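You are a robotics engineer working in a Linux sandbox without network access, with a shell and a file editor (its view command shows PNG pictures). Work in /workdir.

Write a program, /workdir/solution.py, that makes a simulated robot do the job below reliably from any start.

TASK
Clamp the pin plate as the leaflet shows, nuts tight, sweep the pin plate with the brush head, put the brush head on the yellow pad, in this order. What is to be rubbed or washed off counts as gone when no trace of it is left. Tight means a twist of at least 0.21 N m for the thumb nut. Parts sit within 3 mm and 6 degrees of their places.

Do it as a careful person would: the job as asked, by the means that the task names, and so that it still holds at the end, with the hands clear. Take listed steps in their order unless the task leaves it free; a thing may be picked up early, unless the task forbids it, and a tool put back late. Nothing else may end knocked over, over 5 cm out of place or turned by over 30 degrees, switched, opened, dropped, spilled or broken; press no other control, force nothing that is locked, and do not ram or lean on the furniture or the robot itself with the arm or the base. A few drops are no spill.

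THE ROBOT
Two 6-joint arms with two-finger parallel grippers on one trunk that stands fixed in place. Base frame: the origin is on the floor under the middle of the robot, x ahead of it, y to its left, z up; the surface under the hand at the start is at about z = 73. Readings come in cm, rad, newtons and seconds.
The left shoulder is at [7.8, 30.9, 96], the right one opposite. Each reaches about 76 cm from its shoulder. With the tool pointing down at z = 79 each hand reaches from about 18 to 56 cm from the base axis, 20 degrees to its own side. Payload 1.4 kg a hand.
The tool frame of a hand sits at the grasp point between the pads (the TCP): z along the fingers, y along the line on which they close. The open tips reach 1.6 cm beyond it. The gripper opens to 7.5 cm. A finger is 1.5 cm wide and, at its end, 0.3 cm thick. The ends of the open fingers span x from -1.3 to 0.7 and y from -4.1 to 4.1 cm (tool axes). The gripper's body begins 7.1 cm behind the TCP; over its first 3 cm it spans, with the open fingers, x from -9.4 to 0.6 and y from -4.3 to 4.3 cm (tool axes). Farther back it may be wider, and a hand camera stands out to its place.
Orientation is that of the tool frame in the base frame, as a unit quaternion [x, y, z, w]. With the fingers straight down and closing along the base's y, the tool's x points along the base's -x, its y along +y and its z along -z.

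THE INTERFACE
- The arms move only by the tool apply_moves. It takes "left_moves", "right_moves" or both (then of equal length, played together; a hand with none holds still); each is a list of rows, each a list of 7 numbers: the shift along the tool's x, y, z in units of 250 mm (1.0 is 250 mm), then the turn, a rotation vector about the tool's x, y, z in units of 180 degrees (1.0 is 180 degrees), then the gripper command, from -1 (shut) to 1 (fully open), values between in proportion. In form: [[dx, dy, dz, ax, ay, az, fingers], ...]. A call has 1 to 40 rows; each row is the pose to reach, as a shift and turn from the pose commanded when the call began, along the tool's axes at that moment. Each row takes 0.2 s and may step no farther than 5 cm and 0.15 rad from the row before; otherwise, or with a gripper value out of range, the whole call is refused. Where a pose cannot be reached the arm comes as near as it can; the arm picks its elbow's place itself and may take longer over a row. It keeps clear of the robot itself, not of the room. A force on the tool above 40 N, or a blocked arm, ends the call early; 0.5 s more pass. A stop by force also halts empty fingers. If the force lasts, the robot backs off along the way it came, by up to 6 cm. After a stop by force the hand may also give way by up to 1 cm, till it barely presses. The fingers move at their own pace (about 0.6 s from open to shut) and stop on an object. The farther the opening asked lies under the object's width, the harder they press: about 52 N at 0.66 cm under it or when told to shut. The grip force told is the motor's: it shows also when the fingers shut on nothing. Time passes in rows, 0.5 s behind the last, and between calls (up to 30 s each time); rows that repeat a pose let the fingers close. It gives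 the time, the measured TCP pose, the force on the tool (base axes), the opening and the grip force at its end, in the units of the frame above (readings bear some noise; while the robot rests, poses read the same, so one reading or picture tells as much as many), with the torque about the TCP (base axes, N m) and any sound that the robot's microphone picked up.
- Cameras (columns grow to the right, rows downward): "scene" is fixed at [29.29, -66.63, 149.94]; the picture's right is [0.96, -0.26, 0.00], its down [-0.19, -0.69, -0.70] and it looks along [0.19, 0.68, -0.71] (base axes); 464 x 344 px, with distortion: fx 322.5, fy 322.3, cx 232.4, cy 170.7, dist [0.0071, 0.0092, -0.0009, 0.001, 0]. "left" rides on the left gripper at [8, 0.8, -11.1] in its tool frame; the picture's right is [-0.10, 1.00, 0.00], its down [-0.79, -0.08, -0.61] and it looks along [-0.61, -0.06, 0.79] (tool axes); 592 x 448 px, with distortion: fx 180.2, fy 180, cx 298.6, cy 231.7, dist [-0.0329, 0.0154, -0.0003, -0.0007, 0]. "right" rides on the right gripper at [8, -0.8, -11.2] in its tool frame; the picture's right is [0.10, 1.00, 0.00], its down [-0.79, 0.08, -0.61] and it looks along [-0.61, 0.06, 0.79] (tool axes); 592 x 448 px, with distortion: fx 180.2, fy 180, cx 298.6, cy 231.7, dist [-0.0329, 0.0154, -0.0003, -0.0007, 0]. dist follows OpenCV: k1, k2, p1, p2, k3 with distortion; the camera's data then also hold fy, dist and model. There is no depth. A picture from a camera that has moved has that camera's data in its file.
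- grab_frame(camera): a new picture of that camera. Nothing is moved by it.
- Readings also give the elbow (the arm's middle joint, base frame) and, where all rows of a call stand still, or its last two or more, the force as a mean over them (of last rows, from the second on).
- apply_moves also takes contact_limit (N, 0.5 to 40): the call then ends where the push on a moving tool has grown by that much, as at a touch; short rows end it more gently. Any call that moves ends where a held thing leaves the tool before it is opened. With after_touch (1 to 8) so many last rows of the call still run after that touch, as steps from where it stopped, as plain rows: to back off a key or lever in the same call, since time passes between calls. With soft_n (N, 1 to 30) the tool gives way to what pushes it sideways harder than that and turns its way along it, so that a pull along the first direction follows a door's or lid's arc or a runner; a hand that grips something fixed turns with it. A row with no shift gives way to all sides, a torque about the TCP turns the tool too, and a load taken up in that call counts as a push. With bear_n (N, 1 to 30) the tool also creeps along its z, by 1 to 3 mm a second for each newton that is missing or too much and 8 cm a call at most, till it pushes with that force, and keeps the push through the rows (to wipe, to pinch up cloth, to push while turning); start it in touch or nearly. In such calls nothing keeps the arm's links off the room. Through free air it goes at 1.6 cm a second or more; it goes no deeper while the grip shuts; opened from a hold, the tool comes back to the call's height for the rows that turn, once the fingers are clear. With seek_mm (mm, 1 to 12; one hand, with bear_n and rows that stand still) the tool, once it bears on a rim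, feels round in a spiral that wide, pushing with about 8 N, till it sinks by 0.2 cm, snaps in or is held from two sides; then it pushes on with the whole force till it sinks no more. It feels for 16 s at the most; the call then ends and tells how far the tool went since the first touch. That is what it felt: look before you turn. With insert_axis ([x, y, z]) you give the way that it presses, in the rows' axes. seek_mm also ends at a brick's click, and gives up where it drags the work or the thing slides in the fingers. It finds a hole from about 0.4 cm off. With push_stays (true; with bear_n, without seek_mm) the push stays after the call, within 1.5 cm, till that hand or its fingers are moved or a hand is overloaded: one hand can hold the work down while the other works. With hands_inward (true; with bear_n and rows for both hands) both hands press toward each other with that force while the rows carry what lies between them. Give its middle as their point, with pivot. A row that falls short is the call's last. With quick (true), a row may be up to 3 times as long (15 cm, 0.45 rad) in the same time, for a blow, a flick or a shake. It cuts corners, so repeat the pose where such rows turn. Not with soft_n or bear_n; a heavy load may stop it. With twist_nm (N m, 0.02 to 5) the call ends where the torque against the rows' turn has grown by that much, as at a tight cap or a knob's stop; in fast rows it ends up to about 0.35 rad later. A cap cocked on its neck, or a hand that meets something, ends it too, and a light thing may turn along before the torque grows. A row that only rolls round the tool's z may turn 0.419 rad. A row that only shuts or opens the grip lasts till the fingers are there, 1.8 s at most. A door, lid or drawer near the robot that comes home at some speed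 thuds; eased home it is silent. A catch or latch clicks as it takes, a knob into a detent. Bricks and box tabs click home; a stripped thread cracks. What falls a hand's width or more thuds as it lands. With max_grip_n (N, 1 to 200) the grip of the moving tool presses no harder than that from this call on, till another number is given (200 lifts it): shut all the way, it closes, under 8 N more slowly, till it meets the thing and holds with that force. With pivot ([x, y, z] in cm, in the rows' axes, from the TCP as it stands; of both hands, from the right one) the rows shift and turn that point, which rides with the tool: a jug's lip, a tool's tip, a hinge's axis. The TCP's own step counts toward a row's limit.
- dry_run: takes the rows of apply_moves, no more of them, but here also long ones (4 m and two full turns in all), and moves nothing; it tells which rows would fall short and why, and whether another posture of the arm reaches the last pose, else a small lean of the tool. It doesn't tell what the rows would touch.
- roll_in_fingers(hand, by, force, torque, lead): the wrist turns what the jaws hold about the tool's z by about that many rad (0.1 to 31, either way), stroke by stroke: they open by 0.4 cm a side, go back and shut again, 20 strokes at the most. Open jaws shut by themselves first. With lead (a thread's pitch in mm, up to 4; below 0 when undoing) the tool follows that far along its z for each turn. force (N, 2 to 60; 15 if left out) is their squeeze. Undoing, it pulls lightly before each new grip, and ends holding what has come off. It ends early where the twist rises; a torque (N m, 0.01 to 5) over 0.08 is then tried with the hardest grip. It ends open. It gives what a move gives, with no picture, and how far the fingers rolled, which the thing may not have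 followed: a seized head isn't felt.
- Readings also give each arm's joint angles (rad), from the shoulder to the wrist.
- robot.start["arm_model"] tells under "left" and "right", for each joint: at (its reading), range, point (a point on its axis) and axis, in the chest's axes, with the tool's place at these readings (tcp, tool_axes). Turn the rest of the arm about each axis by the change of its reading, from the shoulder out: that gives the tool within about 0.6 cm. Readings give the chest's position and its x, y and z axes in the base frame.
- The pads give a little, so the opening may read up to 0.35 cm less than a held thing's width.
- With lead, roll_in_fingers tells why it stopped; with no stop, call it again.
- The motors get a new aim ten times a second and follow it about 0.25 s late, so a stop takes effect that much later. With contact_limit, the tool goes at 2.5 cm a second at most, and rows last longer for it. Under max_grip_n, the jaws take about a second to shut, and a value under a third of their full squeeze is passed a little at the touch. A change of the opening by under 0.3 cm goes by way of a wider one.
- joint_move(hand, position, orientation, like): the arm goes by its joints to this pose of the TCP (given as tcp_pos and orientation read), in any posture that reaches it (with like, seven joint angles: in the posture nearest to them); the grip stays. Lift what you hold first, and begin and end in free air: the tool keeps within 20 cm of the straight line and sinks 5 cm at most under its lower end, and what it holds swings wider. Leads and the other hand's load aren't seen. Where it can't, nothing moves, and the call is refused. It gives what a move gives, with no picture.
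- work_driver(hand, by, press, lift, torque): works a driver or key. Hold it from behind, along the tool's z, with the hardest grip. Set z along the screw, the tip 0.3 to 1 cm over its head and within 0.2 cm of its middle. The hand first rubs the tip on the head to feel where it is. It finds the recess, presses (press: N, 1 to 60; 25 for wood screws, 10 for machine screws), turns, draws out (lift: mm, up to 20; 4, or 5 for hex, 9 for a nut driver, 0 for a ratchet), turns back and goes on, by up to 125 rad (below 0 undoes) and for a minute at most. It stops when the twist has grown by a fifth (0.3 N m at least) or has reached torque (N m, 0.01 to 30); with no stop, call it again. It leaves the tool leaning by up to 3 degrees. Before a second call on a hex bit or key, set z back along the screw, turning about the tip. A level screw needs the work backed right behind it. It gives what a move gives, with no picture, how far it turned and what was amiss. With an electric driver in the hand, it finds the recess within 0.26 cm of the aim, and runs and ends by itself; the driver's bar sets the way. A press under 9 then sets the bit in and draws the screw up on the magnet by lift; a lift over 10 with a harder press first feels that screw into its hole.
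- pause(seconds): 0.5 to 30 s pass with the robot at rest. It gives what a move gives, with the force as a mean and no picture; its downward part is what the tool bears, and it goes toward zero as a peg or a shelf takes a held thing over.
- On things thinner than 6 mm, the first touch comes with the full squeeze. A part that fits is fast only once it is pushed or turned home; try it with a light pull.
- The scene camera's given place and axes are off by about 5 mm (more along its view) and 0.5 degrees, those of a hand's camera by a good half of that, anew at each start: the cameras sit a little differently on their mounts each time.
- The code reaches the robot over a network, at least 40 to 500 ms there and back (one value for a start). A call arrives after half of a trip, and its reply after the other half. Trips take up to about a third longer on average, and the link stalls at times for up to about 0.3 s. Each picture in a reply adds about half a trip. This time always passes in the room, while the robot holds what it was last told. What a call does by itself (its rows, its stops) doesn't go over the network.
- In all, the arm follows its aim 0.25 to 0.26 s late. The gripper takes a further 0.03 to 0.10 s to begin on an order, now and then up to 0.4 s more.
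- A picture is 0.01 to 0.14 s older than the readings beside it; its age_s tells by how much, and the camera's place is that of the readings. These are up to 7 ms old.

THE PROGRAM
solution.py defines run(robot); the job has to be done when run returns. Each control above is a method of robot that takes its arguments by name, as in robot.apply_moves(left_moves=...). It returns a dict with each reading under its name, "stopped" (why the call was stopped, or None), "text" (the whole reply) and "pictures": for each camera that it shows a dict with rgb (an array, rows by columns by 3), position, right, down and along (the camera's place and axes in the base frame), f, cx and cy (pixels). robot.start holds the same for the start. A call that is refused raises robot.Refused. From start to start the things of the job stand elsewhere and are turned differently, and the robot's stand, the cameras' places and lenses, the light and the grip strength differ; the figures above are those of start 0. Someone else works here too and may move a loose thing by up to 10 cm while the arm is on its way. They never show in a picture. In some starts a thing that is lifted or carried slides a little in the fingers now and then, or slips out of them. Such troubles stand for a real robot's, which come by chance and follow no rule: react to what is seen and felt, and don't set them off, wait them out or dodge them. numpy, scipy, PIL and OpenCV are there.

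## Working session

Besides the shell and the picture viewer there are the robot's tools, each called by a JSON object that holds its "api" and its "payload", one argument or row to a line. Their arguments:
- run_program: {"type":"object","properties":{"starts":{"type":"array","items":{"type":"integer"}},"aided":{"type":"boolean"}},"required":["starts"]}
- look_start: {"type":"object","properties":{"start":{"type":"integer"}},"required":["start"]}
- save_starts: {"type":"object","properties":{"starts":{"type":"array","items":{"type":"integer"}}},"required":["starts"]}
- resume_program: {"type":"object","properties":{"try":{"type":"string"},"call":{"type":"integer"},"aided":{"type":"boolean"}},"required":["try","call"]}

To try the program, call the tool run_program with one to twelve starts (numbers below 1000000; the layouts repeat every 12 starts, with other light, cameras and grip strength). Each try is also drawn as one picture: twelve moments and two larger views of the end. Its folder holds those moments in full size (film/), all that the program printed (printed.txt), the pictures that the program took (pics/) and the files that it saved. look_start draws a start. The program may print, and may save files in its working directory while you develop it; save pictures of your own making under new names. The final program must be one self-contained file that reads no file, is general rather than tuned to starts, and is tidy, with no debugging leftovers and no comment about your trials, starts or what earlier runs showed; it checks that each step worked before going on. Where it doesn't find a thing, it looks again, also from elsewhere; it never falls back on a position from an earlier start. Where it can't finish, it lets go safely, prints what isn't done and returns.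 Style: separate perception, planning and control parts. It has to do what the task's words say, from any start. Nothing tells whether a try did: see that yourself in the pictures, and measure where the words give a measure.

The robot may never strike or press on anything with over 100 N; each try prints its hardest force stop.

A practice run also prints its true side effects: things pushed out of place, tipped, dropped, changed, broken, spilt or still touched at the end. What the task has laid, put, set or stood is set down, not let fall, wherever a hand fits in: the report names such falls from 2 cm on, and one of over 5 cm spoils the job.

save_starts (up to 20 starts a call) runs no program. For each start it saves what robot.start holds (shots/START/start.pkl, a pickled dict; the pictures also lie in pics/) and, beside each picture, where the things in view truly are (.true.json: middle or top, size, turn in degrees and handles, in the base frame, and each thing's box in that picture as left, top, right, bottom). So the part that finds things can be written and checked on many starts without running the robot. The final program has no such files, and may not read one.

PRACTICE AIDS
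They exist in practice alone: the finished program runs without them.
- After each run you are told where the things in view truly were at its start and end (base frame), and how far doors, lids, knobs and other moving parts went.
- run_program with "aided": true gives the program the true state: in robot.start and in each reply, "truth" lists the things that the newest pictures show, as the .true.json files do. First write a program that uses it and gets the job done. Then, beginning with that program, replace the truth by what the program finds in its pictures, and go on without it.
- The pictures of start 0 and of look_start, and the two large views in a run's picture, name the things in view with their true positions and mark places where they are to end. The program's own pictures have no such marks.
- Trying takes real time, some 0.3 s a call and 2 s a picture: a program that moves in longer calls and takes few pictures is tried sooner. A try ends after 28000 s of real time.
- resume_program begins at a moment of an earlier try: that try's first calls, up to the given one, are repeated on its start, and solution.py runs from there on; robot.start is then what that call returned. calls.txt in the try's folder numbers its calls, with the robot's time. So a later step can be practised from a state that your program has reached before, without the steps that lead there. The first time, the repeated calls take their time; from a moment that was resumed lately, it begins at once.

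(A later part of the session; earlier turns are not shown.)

```bash
cd /workdir/dev/src; cat 40_view.py 42_outline.py 44_colour.py
```

```text
# --------------------------------------------------------------------------------------
# Perception: pictures, edges, and where the camera is on the bench.
# --------------------------------------------------------------------------------------

EDGE_NOISE = 0.5


class View:
    """One picture, with its lens and the camera's pose."""

    def __init__(self, picture, pose=None):
        self.image = cv2.GaussianBlur(np.asarray(picture["rgb"], np.float32), (0, 0), 0.5)
        self.size = np.array(self.image.shape[1::-1])
        self.focal = np.array([picture["f"], picture.get("fy", picture["f"])])
        self.centre = np.array([picture["cx"], picture["cy"]])
        self.lens = picture.get("dist", (0.0,) * 5)
        axes = np.array([picture["right"], picture["down"], picture["along"]], float).T
        self.pose = make_pose(picture["position"], axes) if pose is None else pose
        self.covered = np.zeros(self.image.shape[:2], np.uint8)
        self.backdrop = []

    @property
    def eye(self):
        return self.pose[:3, 3]

    def colours(self):
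        return Colours(self)

    def project(self, points):
        """Pixels of points; those behind the camera land far outside the picture."""
        local = (points - self.eye) @ self.pose[:3, :3]
        flat = local[..., :2] / np.maximum(local[..., 2:], 0.05)
        flat /= np.maximum(length(flat)[..., None] / 6, 1)
        x, y = flat[..., 0], flat[..., 1]
        k1, k2, p1, p2, _ = self.lens
        r2 = np.minimum(x * x + y * y, 6.0)
        gain = 1 + k1 * r2 + k2 * r2 * r2
        bent = [x * gain + 2 * p1 * x * y + p2 * (r2 + 2 * x * x),
                y * gain + 2 * p2 * x * y + p1 * (r2 + 2 * y * y)]
        return np.stack(bent, -1) * self.focal + self.centre

    def sample(self, image, pixels, mode=cv2.INTER_LINEAR):
        flat = np.asarray(pixels, np.float32).reshape(-1, 2)
        padded = np.zeros(((len(flat) // 1024 + 1) * 1024, 2), np.float32)
        padded[:len(flat)] = flat
        values = cv2.remap(image, padded.reshape(-1, 1024, 2), None, mode, borderMode=cv2.BORDER_REPLICATE)
        return values.reshape(len(padded), -1)[:len(flat)].reshape(np.shape(pixels)[:-1] + image.shape[2:])

    def mask(self, pieces, margin):
        """The pixels that convex pieces cover, widened by a margin."""
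        mask = np.zeros(self.image.shape[:2], np.uint8)
        for piece in pieces:
            if ((piece - self.eye) @ self.pose[:3, 2]).max() > 0.5:
                hull = cv2.convexHull(self.project(piece).astype(np.float32))
                cv2.fillConvexPoly(mask, np.round(hull * 8).astype(np.int32), 1, shift=3)
        return cv2.dilate(mask, np.ones((2 * margin + 1,) * 2, np.uint8))

    def shows(self, points, covered):
        """Which points lie in the picture, outside a mask, and not behind the base or a rack."""
        pixels = self.project(points)
        seen = ((pixels > 2) & (pixels < self.size - 3)).all(-1)
        seen &= self.sample(covered, pixels, cv2.INTER_NEAREST) == 0
        toward = self.eye - points + 1e-9
        for block in BLOCKS:
            low = (np.r_[np.subtract(block.centre, block.half) + 0.05, 0] - points) / toward
            high = (np.r_[np.add(block.centre, block.half) - 0.05, block.top - 0.05] - points) / toward
            enter, leave = np.minimum(low, high).max(-1), np.maximum(low, high).min(-1)
            seen &= (enter > leave) | (leave < 0) | (enter > 1)
        return seen

    def gradients(self, points, normals):
        """How far each point's pixel moves along its normal for each cm that the point moves."""
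        moved = self.project(points[:, None] + 0.001 * np.eye(3)) - self.project(points)[:, None]
        return (moved * normals[:, None]).sum(-1) / 0.001


@dataclass
class Edges:
    """Model points, each matched with an edge in a view."""
    view: View
    points: np.ndarray
    normals: np.ndarray
    pixels: np.ndarray
    sought: int

    def misses(self, points):
        return ((self.pixels - self.view.project(points)) * self.normals).sum(1)

    def equations(self, points, origin, width):
        """Robust normal equations for a step (shift, turn about origin) of the points."""
        misses = self.misses(points)
        slopes = self.view.gradients(points, self.normals)
        slopes = np.c_[slopes, np.cross(points - origin, slopes)]
        weights = 1 / (1 + (misses / width) ** 2) ** 2 / max(EDGE_NOISE, width / 2) ** 2
        return slopes.T @ (slopes * weights[:, None]), slopes.T @ (weights * misses)


def find_edges(view, image, points, normals, mix, reach, least):
    """Looks along each normal for the steepest fall of image * mix, which is 1 across a full edge."""
    pixels = view.project(points)
    steps = np.arange(-reach - 1, reach + 1.1, 0.5)
    across = normals[:, ::-1] * (1, -1)
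    grid = (pixels[:, None, None] + steps[:, None, None] * normals[:, None, None]
            + np.array([-0.8, 0.0, 0.8])[:, None] * across[:, None, None])
    values = view.sample(image, grid, cv2.INTER_CUBIC).reshape(grid.shape[:3] + (mix.shape[1],))
    profile = (values.mean(2) * mix[:, None]).sum(2)
    fall, steps = profile[:, :-2] - profile[:, 2:], steps[1:-1]
    best = np.argmax(fall[:, 1:-1] * np.exp(-0.5 * (steps[1:-1] / reach) ** 2), 1) + 1
    before, peak, after = (fall[np.arange(len(fall)), best + k] for k in (-1, 0, 1))
    offset = steps[best] + 0.25 * np.clip((before - after) / np.minimum(before - 2 * peak + after, -1e-6), -1, 1)
    found = (peak > least) & (peak >= before) & (peak >= after)
    return Edges(view, points[found], normals[found], (pixels + offset[:, None] * normals)[found], len(points))


def colour_mix(inside, outside):
    """Channel weights that tell two colours apart, relying more on hue than on brightness."""
    level = (inside + outside) / 2 + 10.0
    contrast = (inside - outside) / level
    mix = contrast - 0.7 * contrast.mean(-1, keepdims=True)
    return mix / level / ((mix * contrast).sum(-1, keepdims=True) + 1e-3)


def image_normals(view, points, tangents):
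    along = unit(view.project(points + 0.01 * tangents) - view.project(points))
    return along[:, ::-1] * (-1, 1)


def match_bench(view, covered, reach):
    points, outward, inside, outside, walled = BENCH_EDGES
    wall_seen = walled & (((view.eye - points) * outward).sum(1) > 0)
    outside = np.where(wall_seen[:, None], COLOURS["shade"], outside)
    use = view.shows(points, covered)
    if reach > 4:
        use &= inside.sum(1) != sum(COLOURS["hole"])
    normals = image_normals(view, points[use], np.cross(UP, outward[use]))
    return find_edges(view, view.image, points[use], normals, colour_mix(inside[use], outside[use]), reach, 0.08)


def track_bench(view, covered, expected, spread, reaches):
    """Moves the view's pose till the bench's edges fit. Returns the share that fit and their information."""
    prior = np.linalg.inv(spread)
    for reach in reaches:
        edges = match_bench(view, covered, reach)
        for width in 0.6 * reach / np.array([1.0, 1.5, 2.0]):
            information, pull = edges.equations(edges.points, view.eye, max(width, 0.5))
            step = np.linalg.solve(information + prior, prior @ step_between(view.pose, expected) - pull)
            view.pose = nudged(view.pose, step)
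    fitting = (np.abs(edges.misses(edges.points)) < 1).sum()
    return fitting / max(edges.sought, 100), information


def locate_bench(views):
    """The bench frame in the robot's frame, from the blue and yellow hues of views placed in the latter."""
    def hue(colour):
        return np.clip(np.log((colour[..., 2] + 8.0) / (colour[..., 0] + 8.0)), -0.9, 0.7).astype(np.float32)

    def grid(xs, ys):
        return np.stack(np.meshgrid(np.arange(*xs, 0.5), np.arange(*ys, 0.5), indexing="ij"), -1)

    cells = grid((10, 90), (-80, 80))
    cells = np.dstack([cells, np.full(cells.shape[:2], TABLE_HEIGHT + MAT_TOP)])
    hues = np.array([hue(np.array(COLOURS[patch.colour])) for patch in PATCHES])
    best = (-np.inf, None)
    overheads = []
    for view in views:
        pixels = view.project(cells)
        seen = ((pixels > 0) & (pixels < view.size - 1)).all(-1) & (view.sample(view.covered, pixels) == 0)
        seen_hue = hue(view.sample(view.image, pixels))
        overheads.append((seen_hue - np.mean(seen_hue[seen])) * seen)
    overhead = np.sum(overheads, 0).astype(np.float32)
    for yaw in np.radians(np.arange(-30, 31, 2)):
        model = hues[patch_at(grid((-22, 22), (-48, 48)) @ turn("z", yaw)[:2, :2])]
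        _, score, _, (column, row) = cv2.minMaxLoc(cv2.matchTemplate(overhead, model, cv2.TM_CCOEFF_NORMED))
        if score > best[0]:
            best = (score, shift(*(cells[row, column, :2] + (22, 48)), TABLE_HEIGHT) @ turn("z", yaw))
    return best[1]


class ArmModel:
    """A Kalman filter for where an arm truly is on the bench, given what its motors read.

    It holds the base's place, the joints' zero errors, their sag under load, what is left over
    near the last posture seen, and the camera's place on its mount.
    """

    BASE, ZERO, SAG, NEAR, MOUNT = (slice(6 * k, 6 * k + 6) for k in range(5))
    NEAR_SPREAD = np.radians([0.06, 0.06, 0.08, 0.12, 0.15, 0.15])

    def __init__(self, side, bench):
        self.side, self.base, self.load = side, inverse(bench), 0.0
        self.anchor, self.calibrations = np.zeros(6), 0
        self.state = np.zeros(30)
        self.state[self.SAG] = np.radians([0, 0.04, 0.15, 0.6, 1.7, 0])
        self.spread = np.diag(np.r_[1.5, 1.5, 0.7, 0.015, 0.015, 0.03, [0.03] * 6,
                                    np.radians([0.01, 0.1, 0.2, 0.5, 0.8, 0.01]), self.NEAR_SPREAD,
                                    [0.16] * 3, [0.005] * 3] ** 2)
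        along = np.r_[CAMERA_MOUNT[side][:3, 2], 0, 0, 0]
        self.spread[self.MOUNT, self.MOUNT] += 0.35 ** 2 * np.outer(along, along)

    def nearness(self, joints):
        return np.exp(-0.5 * np.sum((joints - self.anchor) ** 2, -1, keepdims=True) / 0.45 ** 2)

    def torques(self, joints):
        return gravity_torques(joint_frames(self.side, joints), self.load)

    def joint_errors(self, joints):
        return (self.state[self.ZERO] + self.state[self.SAG] * self.torques(joints)
                + self.state[self.NEAR] * self.nearness(joints))

    def placed_base(self):
        foot = shift(*ARM_FOOT[self.side])
        return nudged(self.base @ foot, self.state[self.BASE]) @ inverse(foot)

    def shoulder(self):
        return place(self.placed_base(), ARM_FOOT[self.side])

    def mount(self):
        return nudged(CAMERA_MOUNT[self.side], self.state[self.MOUNT])

    def frames(self, joints):
        """The true joint and tool frames on the bench when the motors read these angles."""
        base = self.placed_base()
        return [base @ frame for frame in joint_frames(self.side, joints + self.joint_errors(joints))]

    def tool(self, reading):
        return self.frames(joints_for(self.side, reading))[6]

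    def joints_at(self, tool, rounds=3):
        """What the motors read when the tool truly has a pose on the bench."""
        true = joints_for(self.side, inverse(self.placed_base()) @ tool)
        joints = true - self.joint_errors(self.anchor)
        for _ in range(rounds):
            joints = true - self.joint_errors(joints)
        return joints

    def joints_near(self, tools):
        """Joint readings for a row of tool poses. Where one is out of reach, its height is kept before all else."""
        low, high, weights = JOINT_LOW + 0.025, JOINT_HIGH - 0.025, np.array([1, 1, 3, 15, 15, 15])
        joints = self.joints_at(tools, rounds=2)
        beyond, joints = slack_of(joints) < 0.025, np.clip(joints, low, high)
        for _ in range(10 if beyond.any() else 0):
            near, frames = joints[beyond], self.frames(joints[beyond])
            (axes, points), tcp = joint_axes(frames), frames[6][:, :3, 3]
            miss = np.c_[tools[beyond, :3, 3] - tcp, vector_of(tools[beyond] @ inverse(frames[6]))] * weights
            slopes = np.concatenate([np.cross(axes, tcp[:, None] - points), axes], -1) * weights
            push = (slopes * miss[:, None]).sum(-1)
            free = np.where(push < 0, near > low, near < high)
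            slopes = slopes * free[..., None]
            step = np.linalg.solve(slopes @ np.swapaxes(slopes, 1, 2) + 30 * np.eye(6), (push * free)[..., None])
            joints[beyond] = np.clip(near + step[..., 0], low, high)
        return joints

    def reading_for(self, tool):
        return joint_frames(self.side, self.joints_at(tool))[6]

    def expect(self, reading):
        """The camera's pose at a reading, its covariance, and its slopes by the state."""
        joints = joints_for(self.side, reading)
        kept = np.ones(30)
        kept[self.NEAR] = self.nearness(joints)
        self.anchor, self.state = joints, self.state * kept
        self.spread *= np.outer(kept, kept)
        self.spread[self.NEAR, self.NEAR] += np.diag((1.1 - kept[self.NEAR] ** 2) * self.NEAR_SPREAD ** 2)
        frames, torques = self.frames(joints), self.torques(joints)
        camera = frames[6] @ self.mount()
        axes, points = joint_axes(frames)
        by_joint = np.r_[np.cross(axes, camera[:3, 3] - points).T, axes.T]
        by_base = np.eye(6)
        by_base[:3, 3:] = np.cross(np.eye(3), camera[:3, 3] - points[0]).T
        slopes = np.c_[by_base, by_joint, by_joint * torques, by_joint, np.kron(np.eye(2), frames[6][:3, :3])]
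        return camera, slopes @ self.spread @ slopes.T, slopes

    def learn(self, slopes, step, information):
        """Takes in a fitted step of a quantity with these slopes, and the information behind the fit."""
        spread = slopes @ self.spread @ slopes.T
        gain = self.spread @ slopes.T
        self.state = self.state + gain @ np.linalg.solve(spread, step)
        self.spread = self.spread - gain @ information @ np.linalg.solve(np.eye(6) + spread @ information, gain.T)
        self.spread = (self.spread + self.spread.T) / 2

    def calibrate(self, view, opening):
        """Learns where the camera sits on its mount from the outline of the empty fingers."""
        expected = view.pose = self.mount()
        prior = np.linalg.inv(self.spread[self.MOUNT, self.MOUNT])
        light = np.log(view.image.sum(2) + 20)
        for reach in (12, 4, 3, 2, 1.5, 1.5):
            points, normals = silhouette(view, finger_pieces(opening, FINGER_OUTLINE), 2.0)
            points, normals = points[points[:, 2] > -4.5], normals[points[:, 2] > -4.5]
            pixels = view.project(points)
            if reach > 4:
                shifts = np.array(list(itertools.product(range(-reach, reach + 1), repeat=2)))
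                rise = (view.sample(light, pixels + shifts[:, None] + 1.5 * normals)
                        - view.sample(light, pixels + shifts[:, None] - 1.5 * normals))
                best = shifts[np.clip(rise, -0.5, 0.5).mean(1).argmax()]
                view.pose = view.pose @ shift(*(-best * length(view.eye) / view.focal))
                continue
            inside = np.median(view.sample(view.image, pixels - 4 * normals), 0).sum()
            outside = view.sample(view.image, pixels + (reach + 1) * normals).sum(1)
            clear = outside > 1.6 * inside
            mix = np.ones(3) / (inside - outside[clear, None])
            edges = find_edges(view, view.image, points[clear], normals[clear], mix, reach, 0.12)
            for _ in range(2):
                information, pull = edges.equations(edges.points, view.eye, 0.4 * reach)
                pull = prior @ step_between(view.pose, expected) - pull
                view.pose = nudged(view.pose, np.linalg.solve(information + prior, pull))
        if (np.abs(edges.misses(edges.points)) < 0.6).sum() > 0.5 * len(points):
            self.learn(np.eye(30)[self.MOUNT], step_between(expected, view.pose), information)
            self.calibrations += 1

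    def register(self, view, reading, clutter):
        """Gives the view its true pose and learns from it. Tells whether the bench was recognised."""
        expected, spread, slopes = self.expect(reading)
        view.pose = expected
        covered = view.covered | view.mask(clutter, 2)
        doubt = 2.5 * view.focal[0] * np.sqrt(np.trace(spread[:3, :3]) / 20 ** 2 + np.trace(spread[3:, 3:]))
        tries = [(np.zeros(6), min(doubt, 20))] + [(np.zeros(6), 20)]
        tries += [(np.r_[0, 0, 0, 0.06 * sign * axis], 14) for axis in np.eye(3) for sign in (-1, 1)]
        best = (0.0, expected, None)
        for start, reach in tries:
            view.pose = nudged(expected, start)
            reaches = [r for r in (20, 14, 9, 6) if r <= reach] + [4, 2.5, 1.5]
            share, information = track_bench(view, covered, expected, spread, reaches)
            best = max(best, (share, view.pose, information), key=lambda entry: entry[0])
            if best[0] > 0.6:
                break
        view.share = best[0]
        if best[0] < 0.4:
            view.pose = expected
            return False
        view.pose = best[1]
        self.learn(slopes, step_between(expected, view.pose), best[2])
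        return True


def silhouette(view, pieces, spacing=1.5):
    """Points on the outline of a union of convex pieces, and its outward normals in the picture."""
    hulls, points, normals, owners = [], [], [], []
    for k, piece in enumerate(pieces):
        pixels = view.project(piece)
        order = cv2.convexHull(pixels.astype(np.float32), returnPoints=False)[:, 0]
        following = np.roll(order, -1)
        sides = pixels[following] - pixels[order]
        outward = unit(sides[:, ::-1] * (1, -1))
        hulls.append((outward, (outward * pixels[order]).sum(1)))
        ends = np.r_[0, np.cumsum(length(sides))]
        count = int(np.clip(ends[-1] / spacing, 8, 150))
        walked = np.interp((np.arange(count) + 0.5) * ends[-1] / count, ends, np.arange(len(ends)))
        side = np.minimum(walked.astype(int), len(order) - 1)
        share = (walked - side)[:, None]
        points.append(piece[order[side]] * (1 - share) + piece[following[side]] * share)
        normals.append(outward[side])
        owners.append(np.full(count, k))
    points, normals, owners = np.vstack(points), np.vstack(normals), np.concatenate(owners)
    probes = view.project(points) + 1.0 * normals
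    free = np.ones(len(points), bool)
    for k, (outward, limits) in enumerate(hulls):
        free &= (owners == k) | ((probes @ outward.T - limits).max(1) > 0)
    return points[free], normals[free]


def match_outline(view, points, normals, reach, depth=2.0):
    """Edges near an outline, between the colours that the picture has on its two sides."""
    pixels = view.project(points)
    inside = view.sample(view.image, pixels - depth * normals)
    outside = view.sample(view.image, pixels + (reach + 1) * normals)
    clear = length((inside - outside) / (inside + outside + 20)) > 0.08
    mix = colour_mix(inside[clear], outside[clear])
    return find_edges(view, view.image, points[clear], normals[clear], mix, reach, 0.15)


def match_tint(view, kind, points, normals, reach):
    """Edges near an outline at which the evidence for a part's tints ends."""
    evidence = functools.reduce(np.maximum, [view.colours.evidence(tint) for tint in kind.filling])
    return find_edges(view, evidence, points, normals, np.full((len(points), 1), 0.5), reach, 0.12)


def fit_outline(kind, expected, spread, sights, reaches=(2, 1.5, 1), by_tint=False):
    """The pose at which a part's outline fits views, each given with the mask of what hides the part."""
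    pose, prior = expected, np.linalg.inv(spread)
    for reach in reaches:
        matches = []
        for view, covered in sights:
            points, normals = silhouette(view, kind.solid(pose))
            seen = view.shows(points, covered)
            if by_tint:
                matches.append(match_tint(view, kind, points[seen], normals[seen], reach))
            else:
                matches.append(match_outline(view, points[seen], normals[seen], reach, 1.5))
        matched_at = inverse(pose)
        for _ in range(2):
            information, pull = prior, prior @ step_between(pose, expected)
            for edges in matches:
                equations = edges.equations(place(pose @ matched_at, edges.points), pose[:3, 3], 0.5 * reach)
                information, pull = information + equations[0], pull + equations[1]
            pose = nudged(pose, np.linalg.solve(information, pull))
        if kind.round:
            pose = nudged(expected, np.r_[(pose - expected)[:3, 3], vector_between(expected[:3, 2], pose[:3, 2])])
    return pose


def outline_agreement(kind, pose, sights):
    """The share of a part's outline that runs along edges of the pictures."""
    total, weight = 0.0, 1.0
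    for view, covered in sights:
        points, normals = silhouette(view, kind.solid(pose), 1.0)
        seen = view.shows(points, covered)
        edges = match_outline(view, points[seen], normals[seen], 1.5, 1.5)
        total, weight = total + np.exp(-2 * edges.misses(edges.points) ** 2).sum(), weight + seen.sum()
    return total / weight


# --------------------------------------------------------------------------------------
# Perception: colours, and what speaks for a part at each pixel.
# --------------------------------------------------------------------------------------

# Middle and spread of each tint as log(red / green), log(blue / green) and log brightness.
TINTS = {
    "mat": ((-0.29, 0.07, 4.48), (0.045, 0.03, 0.2)), "wood": ((0.14, -0.31, 4.74), (0.04, 0.05, 0.2)),
    "sheet": ((-0.41, -0.22, 4.42), (0.05, 0.05, 0.2)), "pad": ((0.12, -1.1, 4.72), (0.035, 0.17, 0.13)),
    "steel": ((-0.04, -0.02, 4.78), (0.03, 0.03, 0.22)), "white": ((-0.02, -0.06, 5.14), (0.03, 0.03, 0.17)),
    "hole": ((-0.03, -0.04, 3.9), (0.06, 0.06, 0.5)), "ring": ((0.12, -0.6, 4.4), (0.08, 0.25, 0.45)),
    "grey": ((-0.04, -0.03, 4.35), (0.06, 0.06, 0.65)), "black": ((-0.04, -0.03, 3.5), (0.1, 0.1, 0.4)),
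    "slate": ((-0.06, -0.09, 4.1), (0.06, 0.05, 0.5)), "bright": ((-0.04, -0.02, 5.1), (0.035, 0.035, 0.38)),
    "brass": ((0.17, -0.75, 4.3), (0.09, 0.22, 0.42)), "orange": ((0.34, -0.8, 4.25), (0.06, 0.22, 0.34)),
    "red": ((0.92, -0.1, 3.9), (0.22, 0.12, 0.38)), "green": ((-0.77, -0.52, 3.85), (0.13, 0.1, 0.4)),
    "collar": ((0.32, -0.7, 4.3), (0.06, 0.22, 0.34)),
    "blue": ((-0.38, 0.52, 4.3), (0.09, 0.09, 0.42)), "sheen": ((-0.04, -0.02, 4.25), (0.06, 0.06, 0.27)),
}
PART_TINTS = ("grey", "black", "brass", "orange", "red", "green", "blue")
MAT_RGB = (62.0, 86.0, 93.0)


@functools.lru_cache
def pixel_rays(size, focal, centre, lens):
    """The direction of each pixel in the camera's axes."""
    pixels = np.stack(np.meshgrid(*map(np.arange, size)), -1).astype(np.float32)
    matrix = np.array([[focal[0], 0, centre[0]], [0, focal[1], centre[1]], [0, 0, 1]])
    flat = cv2.undistortPointsIter(pixels.reshape(-1, 1, 2), matrix, np.array(lens), None, None, (1, 25, 0))
    return unit(np.dstack([flat.reshape(pixels.shape), np.ones(size[::-1])]))


def bare_bench(view):
    """For each pixel, the number of the tint that the bench and its fitted parts show there, and the distance."""
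    rays = pixel_rays(*map(tuple, (view.size, view.focal, view.centre, view.lens))) @ view.pose[:3, :3].T
    fall = np.maximum(-rays[..., 2], 1e-3)
    grey = list(TINTS).index("grey")
    tints = np.array([list(TINTS).index(patch.colour) for patch in PATCHES])
    tops = np.array([patch.top for patch in PATCHES])
    expected, distance = np.full(fall.shape, grey), view.eye[2] / fall
    for level in (0.0, MAT.top, 1.4, RACK_TOP, 2.7, 3.3, BASE_TOP):
        depth = (view.eye[2] - level) / fall
        points = view.eye + rays * depth[..., None]
        patch = PATCH_MAP[Relief.cells(points)]
        hit = tops[patch] > level - 0.01 if level else TABLE.covers(points)
        expected[hit] = np.where(tops[patch[hit]] < level + 0.11, tints[patch[hit]], grey)
        distance[hit] = depth[hit]
    for part in sorted(view.backdrop, key=lambda part: part.pose[2, 3]):
        expected[view.mask(part.solid, 0) > 0] = list(TINTS).index(part.kind.tints[-1])
    return expected, distance.astype(np.float32)


def colour_features(rgb):
    logs = np.log(np.asarray(rgb, np.float32) + 12)
    return np.stack([logs[..., 0] - logs[..., 1], logs[..., 2] - logs[..., 1], logs.mean(-1)], -1)


def tint_rgb(tint):
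    red, blue, light = TINTS[tint][0]
    return (np.exp(np.array([red, 0, blue]) + light - (red + blue) / 3) - 12).astype(np.float32)


class Colours:
    """A view's colours, balanced on the mat, set against what the bare bench would show."""

    def __init__(self, view):
        expected, self.depth = bare_bench(view)
        on_mat = (expected == list(TINTS).index("mat")) & (view.covered == 0) & (self.depth < 60)
        on_mat &= length(colour_features(view.image)[..., :2] - TINTS["mat"][0][:2]) < 0.18
        gain = MAT_RGB / np.median(view.image[on_mat], 0) if on_mat.sum() > 300 else np.ones(3)
        self.features = colour_features(view.image * gain)
        bare = np.array([tint_rgb(tint) for tint in TINTS])[expected]
        self.bare = cv2.GaussianBlur(bare, (0, 0), 1.2)
        border = np.minimum(np.abs(self.bare - bare).max(2) / 3, 1)
        self.rest = 0.15 * np.mean([self.density(*TINTS[tint]) for tint in PART_TINTS], 0) + 0.01
        self.rest += border * self.density(colour_features(self.bare), (0.1, 0.16, 0.22))
        for number in np.unique(expected):
            self.rest += cv2.blur((expected == number).astype(np.float32), (3, 3)) * self.density(*list(TINTS.values())[number])
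        self.known = {}

    def density(self, middle, spread):
        misses = self.features - np.float32(middle)
        base = 1 + (misses * misses) @ np.float32(0.2 / np.square(spread))
        return np.float32(0.07 / np.prod(spread)) / (base * base) ** 2

    def evidence(self, tint):
        """From -1 where a pixel surely is not of a part with this tint, to 1 where it surely is."""
        if tint not in self.known:
            middle, spread = TINTS[tint]
            density = self.density(middle, spread)
            for share, weight in ((0.78, 0.3), (0.55, 0.1)):
                blurred = colour_features(share * tint_rgb(tint) + (1 - share) * self.bare)
                density += weight * self.density(blurred, np.maximum(np.multiply(spread, (0.8, 0.9, 0.55)), (0, 0.18, 0)))
            if tint == "black":
                density += 0.15 * self.density(*TINTS["sheen"])
            self.known[tint] = (density - self.rest) / (density + self.rest)
        return self.known[tint]
```

```bash
cd /workdir/dev/src; cat 46_detect.py 50_scene.py 55_grips.py
```

```text
# --------------------------------------------------------------------------------------
# Perception: finding the parts.
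# --------------------------------------------------------------------------------------

def resting_turns(kind):
    """The ways in which a part can lie on a level surface."""
    turns = [np.eye(4), turn("y" if kind.round else "x", np.pi / 2)]
    if kind in (BUTTON, STOP, NUT):
        turns.append(turn("y", np.pi))
    return np.array(turns)


def seated(kind, hole):
    """The pose of a peg whose stem is in a hole."""
    return shift(*hole, FLOOR.at(hole) - STEM + kind.half[2])


def doubt(across, height, tilt, heading):
    """The covariance of a pose from its standard deviations in bench axes."""
    return np.diag(np.square([across, across, height, tilt, tilt, heading]))


class Search:
    """Looks for parts in a set of views. Parts that are known hide what lies behind them."""

    def __init__(self, views, support, clutter=None, known=()):
        self.views, self.support, self.clutter = views, support, clutter or support
        self.hidden = [view.covered.copy() for view in views]
        self.random = np.random.default_rng(0)
        for part in known:
            self.explain(part)

    def explain(self, part):
        self.clutter = self.clutter.covered_with(part.solid)
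        for view, hidden in zip(self.views, self.hidden):
            hidden |= view.mask(part.solid, 1)

    def votes(self, points, tint):
        """The views' mean evidence that points lie inside something of a tint."""
        total, weight = np.zeros(points.shape[:-1]), np.full(points.shape[:-1], 0.15)
        for view, hidden in zip(self.views, self.hidden):
            pixels, distance = view.project(points), length(points - view.eye)
            layers = np.dstack([view.colours.evidence(tint), view.colours.depth, hidden])
            evidence, depth, covered = np.moveaxis(view.sample(layers, pixels), -1, 0)
            seen = ((pixels > 0) & (pixels < view.size - 1)).all(-1) & (covered < 0.5) & (distance < depth + 0.5)
            share = seen * np.minimum(1, (28 / distance) ** 2)
            total, weight = total + share * evidence, weight + share
        return total / weight

    def spots(self, kind, allowed, count):
        """The places where most speaks for the part's tint."""
        places = Relief.PLACES[::3, ::3]
        use = allowed[::3, ::3]
        levels = np.arange(0.3, min(2 * kind.radius, 3.5), 0.7)
        points = np.c_[places[use], self.support.at(places[use])] + levels[:, None, None] * UP
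        score = np.zeros(use.shape, np.float32)
        score[use] = np.maximum(self.votes(points, kind.tints[-1]) - 0.1, 0).sum(0) / len(levels)
        score = cv2.GaussianBlur(score, (0, 0), 1.2 * kind.half[1]) - 0.7 * cv2.GaussianBlur(score, (0, 0), 3 * kind.radius)
        spots = []
        while len(spots) < count and score.max() > 0.02:
            spots.append(places[np.unravel_index(score.argmax(), score.shape)])
            score[length(places - spots[-1]) < kind.radius] = 0
        return spots

    def uneven(self, spot, radius):
        """Whether there is anything near a spot that a part could lean on."""
        around = np.linspace(0.6, 1, 5)[:, None, None] * ring(radius, 0)[:, :2]
        return np.ptp(self.clutter.at(spot + around)) > 0.3

    def rough_poses(self, kind, spot):
        """Unlike poses near a spot that fill the most votes, each with whether the part lies level."""
        cell, reach = max(0.2, kind.radius / 18), kind.radius + max(1.0, 0.7 * kind.radius)
        low = np.r_[spot - reach, self.support.at(spot) - 0.8]
        shape = np.ceil(np.array([2 * reach, 2 * reach, min(2 * kind.radius + 1.6, 11)]) / cell).astype(int)
        grid = low + cell * np.moveaxis(np.indices(shape), 0, -1)
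        volumes = {tint: self.votes(grid, tint) for tint in kind.filling}

        def rated(poses):
            poses[..., 2, 3] -= self.support.gap(poses, kind.rim)
            score = 0
            for tint, points in kind.filling.items():
                index = np.clip(np.rint((place(poses, points) - low) / cell).astype(int), 0, shape - 1)
                score = score + volumes[tint][tuple(np.moveaxis(index, -1, 0))].mean(-1)
            return score / len(volumes)

        def climbed(poses, freedom):
            for scale in np.geomspace(1, 0.08, 18):
                steps = self.random.normal(size=(len(poses), 9, 5)) * scale * 0.35
                steps[:, 0] = 0
                trials = np.repeat(poses[:, None], 9, 1)
                trials[..., :2, 3] += steps[..., :2] * kind.radius
                turns = Rotation.from_rotvec((steps[..., 2:] * freedom).reshape(-1, 3)).as_matrix()
                trials[..., :3, :3] = turns.reshape(-1, 9, 3, 3) @ trials[..., :3, :3]
                scores = rated(trials)
                poses = trials[np.arange(len(poses)), scores.argmax(1)]
            return poses, scores.max(1)

        def best_unlike(poses, scores, count):
            kept = []
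            for k in np.argsort(-scores):
                if len(kept) < count and scores[k] > 0 and not any(alike(kind, poses[k], other) for other in kept):
                    kept.append(poses[k])
            return kept

        guesses = [(seated(kind, hole), True) for hole in SOCKETS.get(kind, ()) if length(spot - hole) < 1.5]
        seeds = []
        for rest in resting_turns(kind):
            upright = kind.round and abs(rest[2, 2]) > 0.5
            poses, scores = climbed(shift(*spot) @ turn("z", np.arange(4 if upright else 12) * np.pi / 6) @ rest, (0, 0, 1))
            guesses += [(pose, True) for pose in best_unlike(poses, scores, 1 if upright else 2)]
            seeds += list(poses)
        if kind is WASHER and length(spot - WASHER_STANDS).min() < 1.6:
            guesses.append((shift(*min(WASHER_STANDS, key=lambda stand: length(spot - stand)), STAND_TOP + kind.half[2]), True))
        if guesses and self.uneven(spot, kind.radius + 1):
            if not kind.round:
                seeds += list(guesses[0][0] @ turn("x", np.arange(24) * np.pi / 12))
            guesses += [(pose, False) for pose in best_unlike(*climbed(np.array(seeds), (1, 1, 1)), 2 if kind.round else 3)]
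        return guesses

    def sights(self, kind, pose, count=6):
        """The nearest views that show most of a part, each with the mask of what hides it."""
        points = place(pose, kind.rim)
        sights = [(view, hidden) for view, hidden in zip(self.views, self.hidden) if view.shows(points, hidden).mean() > 0.45]
        return sorted(sights, key=lambda sight: length(sight[0].eye - pose[:3, 3]))[:count]

    def refined(self, kind, pose, level):
        """The pose fitted to the part's outline, first by its tint and then by the picture's edges."""
        sights = self.sights(kind, pose)
        across = 0.12 * max(2.5, kind.radius)
        spread = doubt(across, 0.01, 0.002, 0.3) if level else doubt(across, across / 3, 0.12, 0.3)
        pose = fit_outline(kind, pose, spread, sights, (5, 3), by_tint=True)
        gap = self.support.gap(pose, kind.rim)
        if level and abs(gap) < 1:
            pose = shift(z=-gap) @ pose
        return fit_outline(kind, pose, spread, sights, (2.5, 1.5, 1))

    def rating(self, kind, pose):
        """How well the part's tints fill its outline and end there: 1 at best, 0 or less if it is not there."""
        total, weight = 0.0, 0.2
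        for view, hidden in self.sights(kind, pose, 8):
            solid = kind.solid(pose)
            whole = view.mask(solid, 0)
            left, top, width, height = cv2.boundingRect(whole)
            window = np.s_[max(top - 6, 0):top + height + 6, max(left - 6, 0):left + width + 6]
            filled = np.full(whole[window].shape, -1.0)
            for piece, tint in zip(solid, kind.tints):
                filled = np.where(view.mask([piece], 0)[window], np.maximum(filled, view.colours.evidence(tint)[window]), filled)
            free = (hidden[window] == 0) & (view.colours.depth[window] > length(view.eye - pose[:3, 3]) - kind.radius)
            distance = cv2.distanceTransform(1 - whole[window], cv2.DIST_L2, 3)
            within, around = free & (distance == 0), free & (distance > 1.5) & (distance < 5)
            if within.any() and around.any():
                spill = np.maximum(view.colours.evidence(kind.tints[-1])[window][around], 0).mean()
                share = min(1, (28 / length(view.eye - pose[:3, 3])) ** 2) * within.sum() / whole.sum()
                inward = np.minimum(cv2.distanceTransform(whole[window], cv2.DIST_L2, 3), 2.5) - 0.7
                total, weight = total + share * (np.average(filled[within], weights=inward[within]) - spill), weight + share
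        return total / weight

    def propped(self, kind, pose):
        """Whether something could hold up the raised side of a tilted part."""
        points = place(pose, kind.rim)
        props = self.clutter.at(points[:, None] + ring(0.35, 0, 8)).max(1)
        lowest = np.average(points, 0, np.exp((points[:, 2].min() - points[:, 2]) / 0.03))
        raised = (points - pose[:3, 3]) @ unit((pose[:3, 3] - lowest) * (1, 1, 0)) > 0
        return (raised & (props > points[:, 2] - 0.2) & (props > self.support.at(lowest) + 0.2)).any()

    def best_of(self, kind, guesses):
        """The best merit and pose that guesses lead to. A level pose is preferred."""
        def judged(pose, level):
            pose = self.refined(kind, pose, level)
            if kind is WASHER and not level and length(pose[:2, 3] - WASHER_STANDS).min() < 0.6:
                pose, level = self.refined(kind, shift(*pose[:2, 3], STAND_TOP + kind.half[2]), True), True
            merit = self.rating(kind, pose) + outline_agreement(kind, pose, self.sights(kind, pose))
            if not level and self.support.gap(pose, kind.rim) < -0.25:
                merit -= 0.5
            return merit - (0 if level else 0.12 if self.propped(kind, pose) else 0.4), pose

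        best = max([judged(*guess) for guess in guesses], key=first, default=(-1, None))
        if best[0] > 0.2 and self.uneven(best[1][:2, 3], kind.radius + 0.5):
            return max(best, judged(best[1], False), key=first)
        return best

    def right_way_round(self, kind, pose):
        """The pose with a two-faced part's z up, and with a strap's x toward its end hole."""
        if (kind.reversible or kind is PLATE) and pose[2, 2] < 0:
            pose = pose @ turn("x", np.pi)
        if kind is STRAP:
            holes = np.vstack([ring(0.2, kind.half[2], 6) + (*hole, 0) for hole in (STRAP_STUD_HOLE, STRAP_HEEL_HOLE)])
            return min(pose, pose @ turn("z", np.pi), key=lambda way: self.votes(place(way, holes), "blue").sum())
        return pose

    def find(self, kind, count, region):
        """Finds up to so many parts of a kind in a region."""
        allowed = region & (Relief(self.clutter.heights - self.support.heights).widened(0.5).heights < 0.1)
        finds = [self.best_of(kind, self.rough_poses(kind, spot)) for spot in self.spots(kind, allowed, count + 3)]
        parts = []
        for merit, pose in sorted(finds, key=first, reverse=True):
            if len(parts) < count and merit > 0.6 and allowed[Relief.cells(pose[:3, 3])] and self.rating(kind, pose) > 0.15:
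                parts.append(Part(kind, self.right_way_round(kind, pose)))
                self.explain(parts[-1])
                parts[-1].merit = merit  #D
        return parts


def alike(kind, pose, other):
    """Whether two poses of a part look much the same."""
    cosines = (pose[:3, :3] * other[:3, :3]).sum(0)
    upright = abs(cosines[2]) if kind.reversible or kind is PLATE else cosines[2]
    return length(pose[:3, 3] - other[:3, 3]) < 0.3 * kind.radius and upright > 0.9 and (kind.round or abs(cosines[0]) > 0.9)


def find_furnishings(views):
    """The leaflet and the tray as convex pieces, from the grey places of the table."""
    places = Relief.PLACES[::3, ::3]
    grey = Search(views, FLOOR).votes(np.dstack([places, FLOOR.at(places)]), "grey").astype(np.float32)
    offsets = np.moveaxis(np.indices((101, 141)), 0, -1) * 3 * Relief.CELL - np.array([50, 70]) * 3 * Relief.CELL
    best = (-np.inf, None)
    for yaw in np.radians(np.arange(-30, 31)):
        back, along = np.moveaxis(offsets @ turn("z", yaw)[:2, :2], -1, 0)
        footprint = (back > 0) & (back < 5) & (np.abs(along) < LEAFLET_WIDTH / 2)
        border = (back > -3) & (back < 5) & (np.abs(along) < LEAFLET_WIDTH / 2 + 3)
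        score = cv2.filter2D(grey, -1, (2.0 * footprint - border).astype(np.float32)) * (places[..., 0] > 14)
        if score.max() > best[0]:
            best = (score.max(), shift(*places[np.unravel_index(score.argmax(), score.shape)]) @ turn("z", yaw))
    side = (-LEAFLET_WIDTH / 2 - 0.5, LEAFLET_WIDTH / 2 + 0.5)
    leaflet = place(best[1], np.vstack([corners((-0.3, 18), side, [0]), corners((12.5, 18), side, [27])]))
    beside = (grey > 0.5) & (places[..., 1] < -MAT.half[1]) & (np.abs(places[..., 0]) < 20)
    tray = places[cv2.morphologyEx(beside.astype(np.uint8), cv2.MORPH_OPEN, np.ones((12, 12), np.uint8)) > 0]
    if not len(tray):
        return [leaflet]
    return [leaflet, corners(*zip(tray.min(0) - 0.3, tray.max(0) + 0.3), (0, TRAY_TOP))]


# --------------------------------------------------------------------------------------
# Perception: what is known to be on the bench.
# --------------------------------------------------------------------------------------

def levelled(kind, pose):
    """The pose turned into the nearest one in which the part lies level."""
    axis = pose[:3, 2]
    wanted = np.sign(axis[2]) * UP if abs(axis[2]) > 0.7 else unit(axis * (1, 1, 0))
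    pose = nudged(pose, np.r_[0, 0, 0, vector_between(axis, wanted)])
    if not kind.round:
        pose = nudged(pose, np.r_[0, 0, 0, vector_between(pose[:3, 0], pose[:3, 0] * (1, 1, 0))])
    return pose


class Scene:
    """The furnishings, and the parts whose places are known."""

    def __init__(self):
        self.furnishings, self.parts = [], []

    def loose(self):
        return [part for part in self.parts if not part.fitted]

    def missing(self):
        """How many parts of each kind have no known place."""
        counts = {kind: kind.count - sum(part.kind is kind for part in self.parts) for kind in KINDS}
        return {kind: count for kind, count in counts.items() if count}

    def solids(self, *without):
        return STUD_SOLIDS + [piece for part in self.parts if part not in without for piece in part.solid]

    def relief(self, *without):
        return FLOOR.covered_with(self.furnishings + self.solids(*without))

    def support(self):
        """What a loose part can lie on."""
        return FLOOR.covered_with([part.solid[0] for part in self.parts if part.fitted and part.kind is PLATE])

    def search(self, views, around=None):
        """Looks for the missing parts in views: everywhere, or within a hand's move around a place."""
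        region = TABLE.covers(Relief.PLACES) & (Relief.PLACES[..., 0] < 32) & (np.abs(Relief.PLACES[..., 1]) < 60)
        region &= NOTHING.covered_with(self.furnishings).widened(0.6).heights < -1
        if around is not None:
            region &= length(Relief.PLACES - around[:2]) < 16
        search = Search(views, self.support(), FLOOR.covered_with(self.furnishings + STUD_SOLIDS), self.parts)
        for kind, count in self.missing().items():
            self.parts += search.find(kind, count, region)

    def close_search(self, part, views):
        """A search in which the hand and the other parts hide what they stand in front of."""
        search = Search(views, self.support(), self.relief(part))
        foot = place(part.pose, part.kind.rim)[:, 2].min()
        others = [piece for other in self.parts if other is not part for piece in other.solid if piece[:, 2].max() > foot + 0.3]
        for view, hidden in zip(views, search.hidden):
            distance = length((part.pose[:3, 3] - view.eye)[:2])
            hidden |= view.mask([piece for piece in others if length((piece.mean(0) - view.eye)[:2]) < distance], 1)
        return search

    def refit(self, part, views):
        """Fits a loose part anew to close views. Tells whether it is still about where it was."""
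        kind, search = part.kind, self.close_search(part, views)
        guesses = [(levelled(kind, part.pose), True)]
        if length(step_between(guesses[0][0], part.pose)[3:]) > 0.05:
            guesses.append((part.pose, False))
        if kind is PIN and abs(part.pose[2, 2]) < 0.7:
            guesses += [(pose @ turn("x", np.pi), level) for pose, level in guesses]
        merit, pose = search.best_of(kind, guesses)
        note("refit", kind.name, f"merit {merit:.2f}", step=step_between(part.pose, pose), pose=pose, kind=kind)  #D
        if merit < 0.6 or search.rating(kind, pose) < 0.15:
            return False
        part.pose = search.right_way_round(kind, pose) if kind is STRAP else pose
        return True

    def vanished(self, view, around):
        """The loose parts near a place that a view shows to be no longer where they were."""
        gone = []
        for part in self.loose():
            if length(part.pose[:3, 3] - around) < 15:
                search = self.close_search(part, [view])
                if view.shows(place(part.pose, part.kind.rim), search.hidden[0]).mean() > 0.7:
                    rating = search.rating(part.kind, part.pose)
                    if rating < 0.25: note("   low", part.kind.name, f"{rating:.2f}", pose=part.pose, kind=part.kind)  #D
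                    if rating < -0.1:
                        gone.append(part)
        return gone

    def shown(self, part, views):
        """Whether views show a part where it is thought to be."""
        kind, pose, search = part.kind, part.pose, self.close_search(part, views)
        sights = search.sights(kind, pose)
        fitted = fit_outline(kind, pose, doubt(0.2, 0.01, 0.01, 0.1), sights, (3, 2, 1.5, 1))
        rating, agreement = search.rating(kind, fitted), outline_agreement(kind, fitted, sights)
        note("sits", kind.name, f"rating {rating:.2f} agreement {agreement:.2f}", step=step_between(pose, fitted), pose=pose, kind=kind)  #D
        return rating > 0 and agreement > 0.3 and length(fitted[:3, 3] - pose[:3, 3]) < 0.3


def height_on_stud(goal, views):
    """How far above its seat views show a round part on its stud, and how well they agree on it."""
    heights = np.arange(-0.2, goal.depth, 0.05)
    scores = sum(outline_scores(view, goal.kind, goal.pose, heights[:, None] * UP) for view in views)
    pose = shift(z=heights[scores.argmax()]) @ goal.pose
    return heights[scores.argmax()], outline_agreement(goal.kind, pose, [(view, view.covered) for view in views])


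def outline_scores(view, kind, pose, offsets):
    """How much speaks for a part's outline in a view, for each of some shifts of its pose."""
    points, normals = silhouette(view, kind.solid(pose), 1.0)
    points = points + offsets[:, None]
    pixels = view.project(points)
    evidence = functools.reduce(np.maximum, [view.colours.evidence(tint) for tint in kind.filling])
    inside, outside = (view.sample(view.image, pixels + side * normals) for side in (-1.0, 1.0))
    contrast = np.minimum(length((inside - outside) / (inside + outside + 20)) / 0.2, 1)
    ending = view.sample(evidence, pixels - 1.5 * normals) - view.sample(evidence, pixels + 1.5 * normals)
    return ((contrast - 0.5 + 0.3 * ending) * view.shows(points, view.covered)).sum(1)


def fit_in_hand(kind, hold, views):
    """Where a part lies in the fingers of the first view's hand, given where it was thought to.

    The hand's own camera cannot tell a slide along its line of sight: that is left to the other view.
    """
    tool = views[0].tool
    sight = unit((hold[:3, 3] - place(inverse(tool), views[0].eye)) * (1, 0, 1))
    axes = tool[:3, :3] @ np.array([np.cross((0, 1, 0), sight), (0, 1, 0), sight]).T
    spread = np.kron(np.eye(2), axes) @ np.diag(np.square((0.15, 0.04, 0.05, 0.015, 0.06, 0.015))) @ np.kron(np.eye(2), axes).T
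    steps = np.arange(-8, 9) * 0.1

    def merits(pose, across):
        slides, step = corners(across, [0], steps) @ axes.T, step_between(tool @ hold, pose)
        unlikely = np.log1p(length(step[:3] + slides) ** 2 / 0.15 ** 2 + length(step[3:]) ** 2 / 0.04 ** 2)
        own, *others = [outline_scores(view, kind, pose, slides).reshape(len(across), -1) for view in views]
        return own.max(1).repeat(len(steps)) + np.ravel(sum(others)) - 3.0 * unlikely, slides

    guesses = []
    for swing in np.radians(np.arange(-36, 37, 6)):
        pose = tool @ shift(*PINCH) @ turn("y", swing) @ shift(*-PINCH) @ hold
        scores, slides = merits(pose, steps)
        guesses.append((scores.max(), shift(*slides[scores.argmax()]) @ pose))
    sights = [(view, view.covered) for view in views]
    guesses = [tool @ hold] + [pose for _, pose in sorted(guesses, key=first, reverse=True)[:3]]
    fits = [fit_outline(kind, guess, spread, sights) for guess in guesses]
    pose = max(fits, key=lambda pose: merits(pose, [0])[0][len(steps) // 2])
    note("  in hand", len(views), [float(round(outline_agreement(kind, pose, [sight]), 2)) for sight in sights], step=step_between(hold, inverse(tool) @ pose), pose=pose, kind=kind)  #D
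    return inverse(tool) @ pose


# --------------------------------------------------------------------------------------
# Planning: ways to hold a part, and what it costs to use them at a place.
# --------------------------------------------------------------------------------------

PINCH = np.array([0.0, 0.0, 0.95])
PAD_EDGES = ConvexHull([(-0.59, 1.57), (0.59, 1.57), (0.33, -0.6), (-2.3, -0.6)]).equations
JAW_PLAY = 1.1
LEAST_SLACK = 0.05


def surface_points(piece, spacing):
    """Points all over a piece that is given by eight corners."""
    cube = piece.reshape(2, 2, 2, 3)
    counts = [int(np.ceil(length(np.diff(cube, axis=axis)).max() / spacing)) + 1 for axis in range(3)]
    weights = [np.linspace((1, 0), (0, 1), count) for count in counts]
    outer = np.ones(counts, bool)
    outer[1:-1, 1:-1, 1:-1] = False
    return np.einsum("ia,jb,kc,abcd->ijkd", *weights, cube)[outer]


@functools.cache
def hand_points(opening):
    """Points on the fingertips, on the rest of the fingers, and on the hand's body."""
    fingers = finger_pieces(opening)
    return [np.vstack([surface_points(piece, spacing) for piece in pieces])
            for pieces, spacing in ((fingers[::2], 0.4), (fingers[1::2], 0.8), (HAND_BODY, 1.6))]


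def handles_of(kind):
    """Where a part can be held: frames whose y the jaws shut along, width, and the face's half sizes."""
    piece = kind.pieces[kind.handle]
    middle, half = shift(*piece.mean(0)), np.ptp(piece, axis=0) / 2
    if kind.round:
        return [(middle[None], kind.width, (0.0, half[2]))]
    sides = turn("z", [0, np.pi])
    if kind is not BRUSH:
        return [(sides, kind.width, half[::2])]
    shoulders = np.concatenate([shift(x, 0, -2.125) @ turn("x", np.pi / 2) @ sides for x in (-2.3, 2.3)])
    return [(middle @ turn("z", np.arange(12) * np.pi / 6), kind.width, (0.0, half[2])), (shoulders, 4.75, (0.8, 1.42))]


def pad_contact(tool, face):
    """How many points of a part's face lie well within the pads."""
    within = -(place(inverse(tool), face)[:, ::2] @ PAD_EDGES[:, :2].T + PAD_EDGES[:, 2]).max(1)
    return np.clip(within / 0.25, 0, 1).sum()


def keeps_off(kind, tool, width):
    """Whether the hand touches a part nowhere but with its pads."""
    points = place(tool, np.vstack(hand_points(width + 0.3))[::3])
    points = points[(np.abs(points) < kind.half).all(1)]
    return not (len(points) and kind.contains(points).any())


def grips_on(kind, frames, width, half):
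    """Tool poses in a part's frame that hold it by a handle, with their costs and the width."""
    offsets = {PLATE: (-0.6, 0, 0.6), STRAP: np.linspace(-2.4, 2.4, 5), BRUSH: (0,)}.get(kind, (-0.45, -0.33, -0.18, 0, 0.18, 0.33, 0.45))
    heights = np.linspace(-1, 1, 11 if kind.round else 7) * (half[1] + 0.3)
    offset, height, pitch = corners(offsets, heights, np.radians(np.arange(-180, 180, 5))).T
    tools = shift(offset, 0, height) @ tool_turn(0, pitch) @ shift(*-PINCH)
    face = corners(np.linspace(-half[0], half[0], int(half[0] / 0.08) + 1), [0], np.arange(0.025 - half[1], half[1], 0.05))
    contact = np.array([pad_contact(tool, face) for tool in tools])
    contact = np.minimum(contact / min(contact.max(), 300 if half[0] else 36 if kind is BRUSH else 26), 1)
    costs = 4 * (1 - contact) + np.abs(offset) * (0.25 if kind is STRAP else 1.0) + 0.3 * np.abs(height) * (kind is BRUSH)
    tools = (frames[:, None] @ tools[contact > 0.3]).reshape(-1, 4, 4)
    usable = [kind.round or keeps_off(kind, tool, width) for tool in tools]
    return tools[usable], np.tile(costs[contact > 0.3], len(frames))[usable], np.full(sum(usable), width)


@functools.cache
def grips_for(kind):
    return [np.concatenate(column) for column in zip(*[grips_on(kind, *handle) for handle in handles_of(kind)])]


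def symmetries(kind):
    """The turns that leave a part as it was."""
    turns = turn("z", np.arange(24) * np.pi / 12 if kind.round else [0] if kind is STRAP else [0, np.pi])
    return np.concatenate([turns, turn("x", np.pi) @ turns]) if kind.reversible else turns


def reach_costs(model, tools, rise):
    """What it costs an arm to take up tool poses and to move straight up from them."""
    costs = np.zeros(len(tools))
    for height in (0.0, rise):
        joints = model.joints_at(shift(z=height) @ tools, rounds=0)
        slack = slack_of(joints)
        costs += np.where(slack > LEAST_SLACK, 1.2 * np.maximum(1 - slack / 0.3, 0) ** 2 + 0.08 * joints[:, 5] ** 2, np.inf)
    return costs


def crowding_costs(tools, obstacles, width, opening):
    """What it costs to have the hand, shut to a width or open, at tool poses among obstacles."""
    tips, shanks, body = hand_points(opening)
    tips = np.vstack([tips, hand_points(width)[0]])
    tests = [(body, 1.0, 0.3, np.inf), (tips, 0.125, 0.02, np.inf), (shanks, 0.375, 0.15, np.inf), (tips, 0.125, 0.1, 1.0),
             (tips, 0.25, 0.2, 1.5), (tips, 0.5, 0.2, 1.0), (tips, 0.875, 0.3, 0.5),
             (shanks, 0.875, 0.6, 1.0), (body, 1.5, 1.0, 1.0)]
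    costs = np.zeros(len(tools))
    for points, margin, headroom, price in tests:
        live = np.flatnonzero(np.isfinite(costs))
        costs[live[obstacles.widened(margin).gap(tools[live], points) < headroom]] += price
    return costs


class Site:
    """A place where a part rests, with the cost of holding it there for each arm and grip.

    depth is how far the part slides straight down into the place, and sway how far it is moved to
    either side along y there. The costs leave out what stands around until check has been called
    for a grip.
    """

    def __init__(self, kind, pose, depth, obstacles, models, price=0.0, sway=0.0):
        self.kind, self.pose, self.depth, self.obstacles = kind, pose, depth, obstacles
        self.poses = pose @ symmetries(kind)
        self.grips, grip_costs, self.widths = grips_for(kind)
        self.checked = np.zeros(len(self.grips), bool)

        downward = -self.grips[:, :3, 2] @ self.poses[:, 2, :3].T
        grip, posed = np.nonzero(downward > 0.45)
        clear = FLOOR.gap(self.poses[posed] @ self.grips[grip], np.vstack(hand_pieces(kind.width + JAW_PLAY))) > 0.02
        self.grip, self.posed = grip[clear], posed[clear]
        tools = self.poses[self.posed] @ self.grips[self.grip]
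        self.options = price + grip_costs[self.grip] / 2 + 3 * (1 + tools[:, 2, 2]) + 0.6 * sway * tools[:, 0, 1] ** 2
        self.options = self.options + [np.max([reach_costs(model, shift(y=y) @ tools, depth + 1.5) for y in {-sway, sway}], 0)
                                       for model in models]
        self.sum_up()

    def sum_up(self):
        live = np.isfinite(self.options).any(0)
        self.options, self.grip, self.posed = self.options[:, live], self.grip[live], self.posed[live]
        self.costs = np.full((len(self.options), len(self.grips)), np.inf, np.float32)
        for costs, options in zip(self.costs, self.options):
            np.minimum.at(costs, self.grip, options)

    def check(self, grips):
        fresh = np.isin(self.grip, grips) & ~self.checked[self.grip]
        self.checked[grips] = True
        if fresh.any():
            itself = NOTHING.covered_with(self.kind.solid(self.pose)).widened(0.25)
            for width in np.unique(self.widths):
                rows = np.flatnonzero(fresh & (self.widths[self.grip] == width))
                tools = self.poses[self.posed[rows]] @ self.grips[self.grip[rows]]
                touching = itself.gap(tools, np.vstack(hand_points(width + JAW_PLAY))) < 0.1
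                self.options[:, rows] += np.where(touching, np.inf, crowding_costs(tools, self.obstacles, width, width + JAW_PLAY))
            self.sum_up()

    def only(self, arm, grip):
        """The same site for a part that is already held."""
        site = copy.copy(self)
        site.options = np.where((np.arange(len(self.options)) == arm)[:, None] & (self.grip == grip), self.options, np.inf)
        site.sum_up()
        return site

    def best_pose(self, arm, grip):
        """Which of the part's equal poses suits a grip best."""
        return self.poses[self.posed[np.where(self.grip == grip, self.options[arm], np.inf).argmin()]]
```

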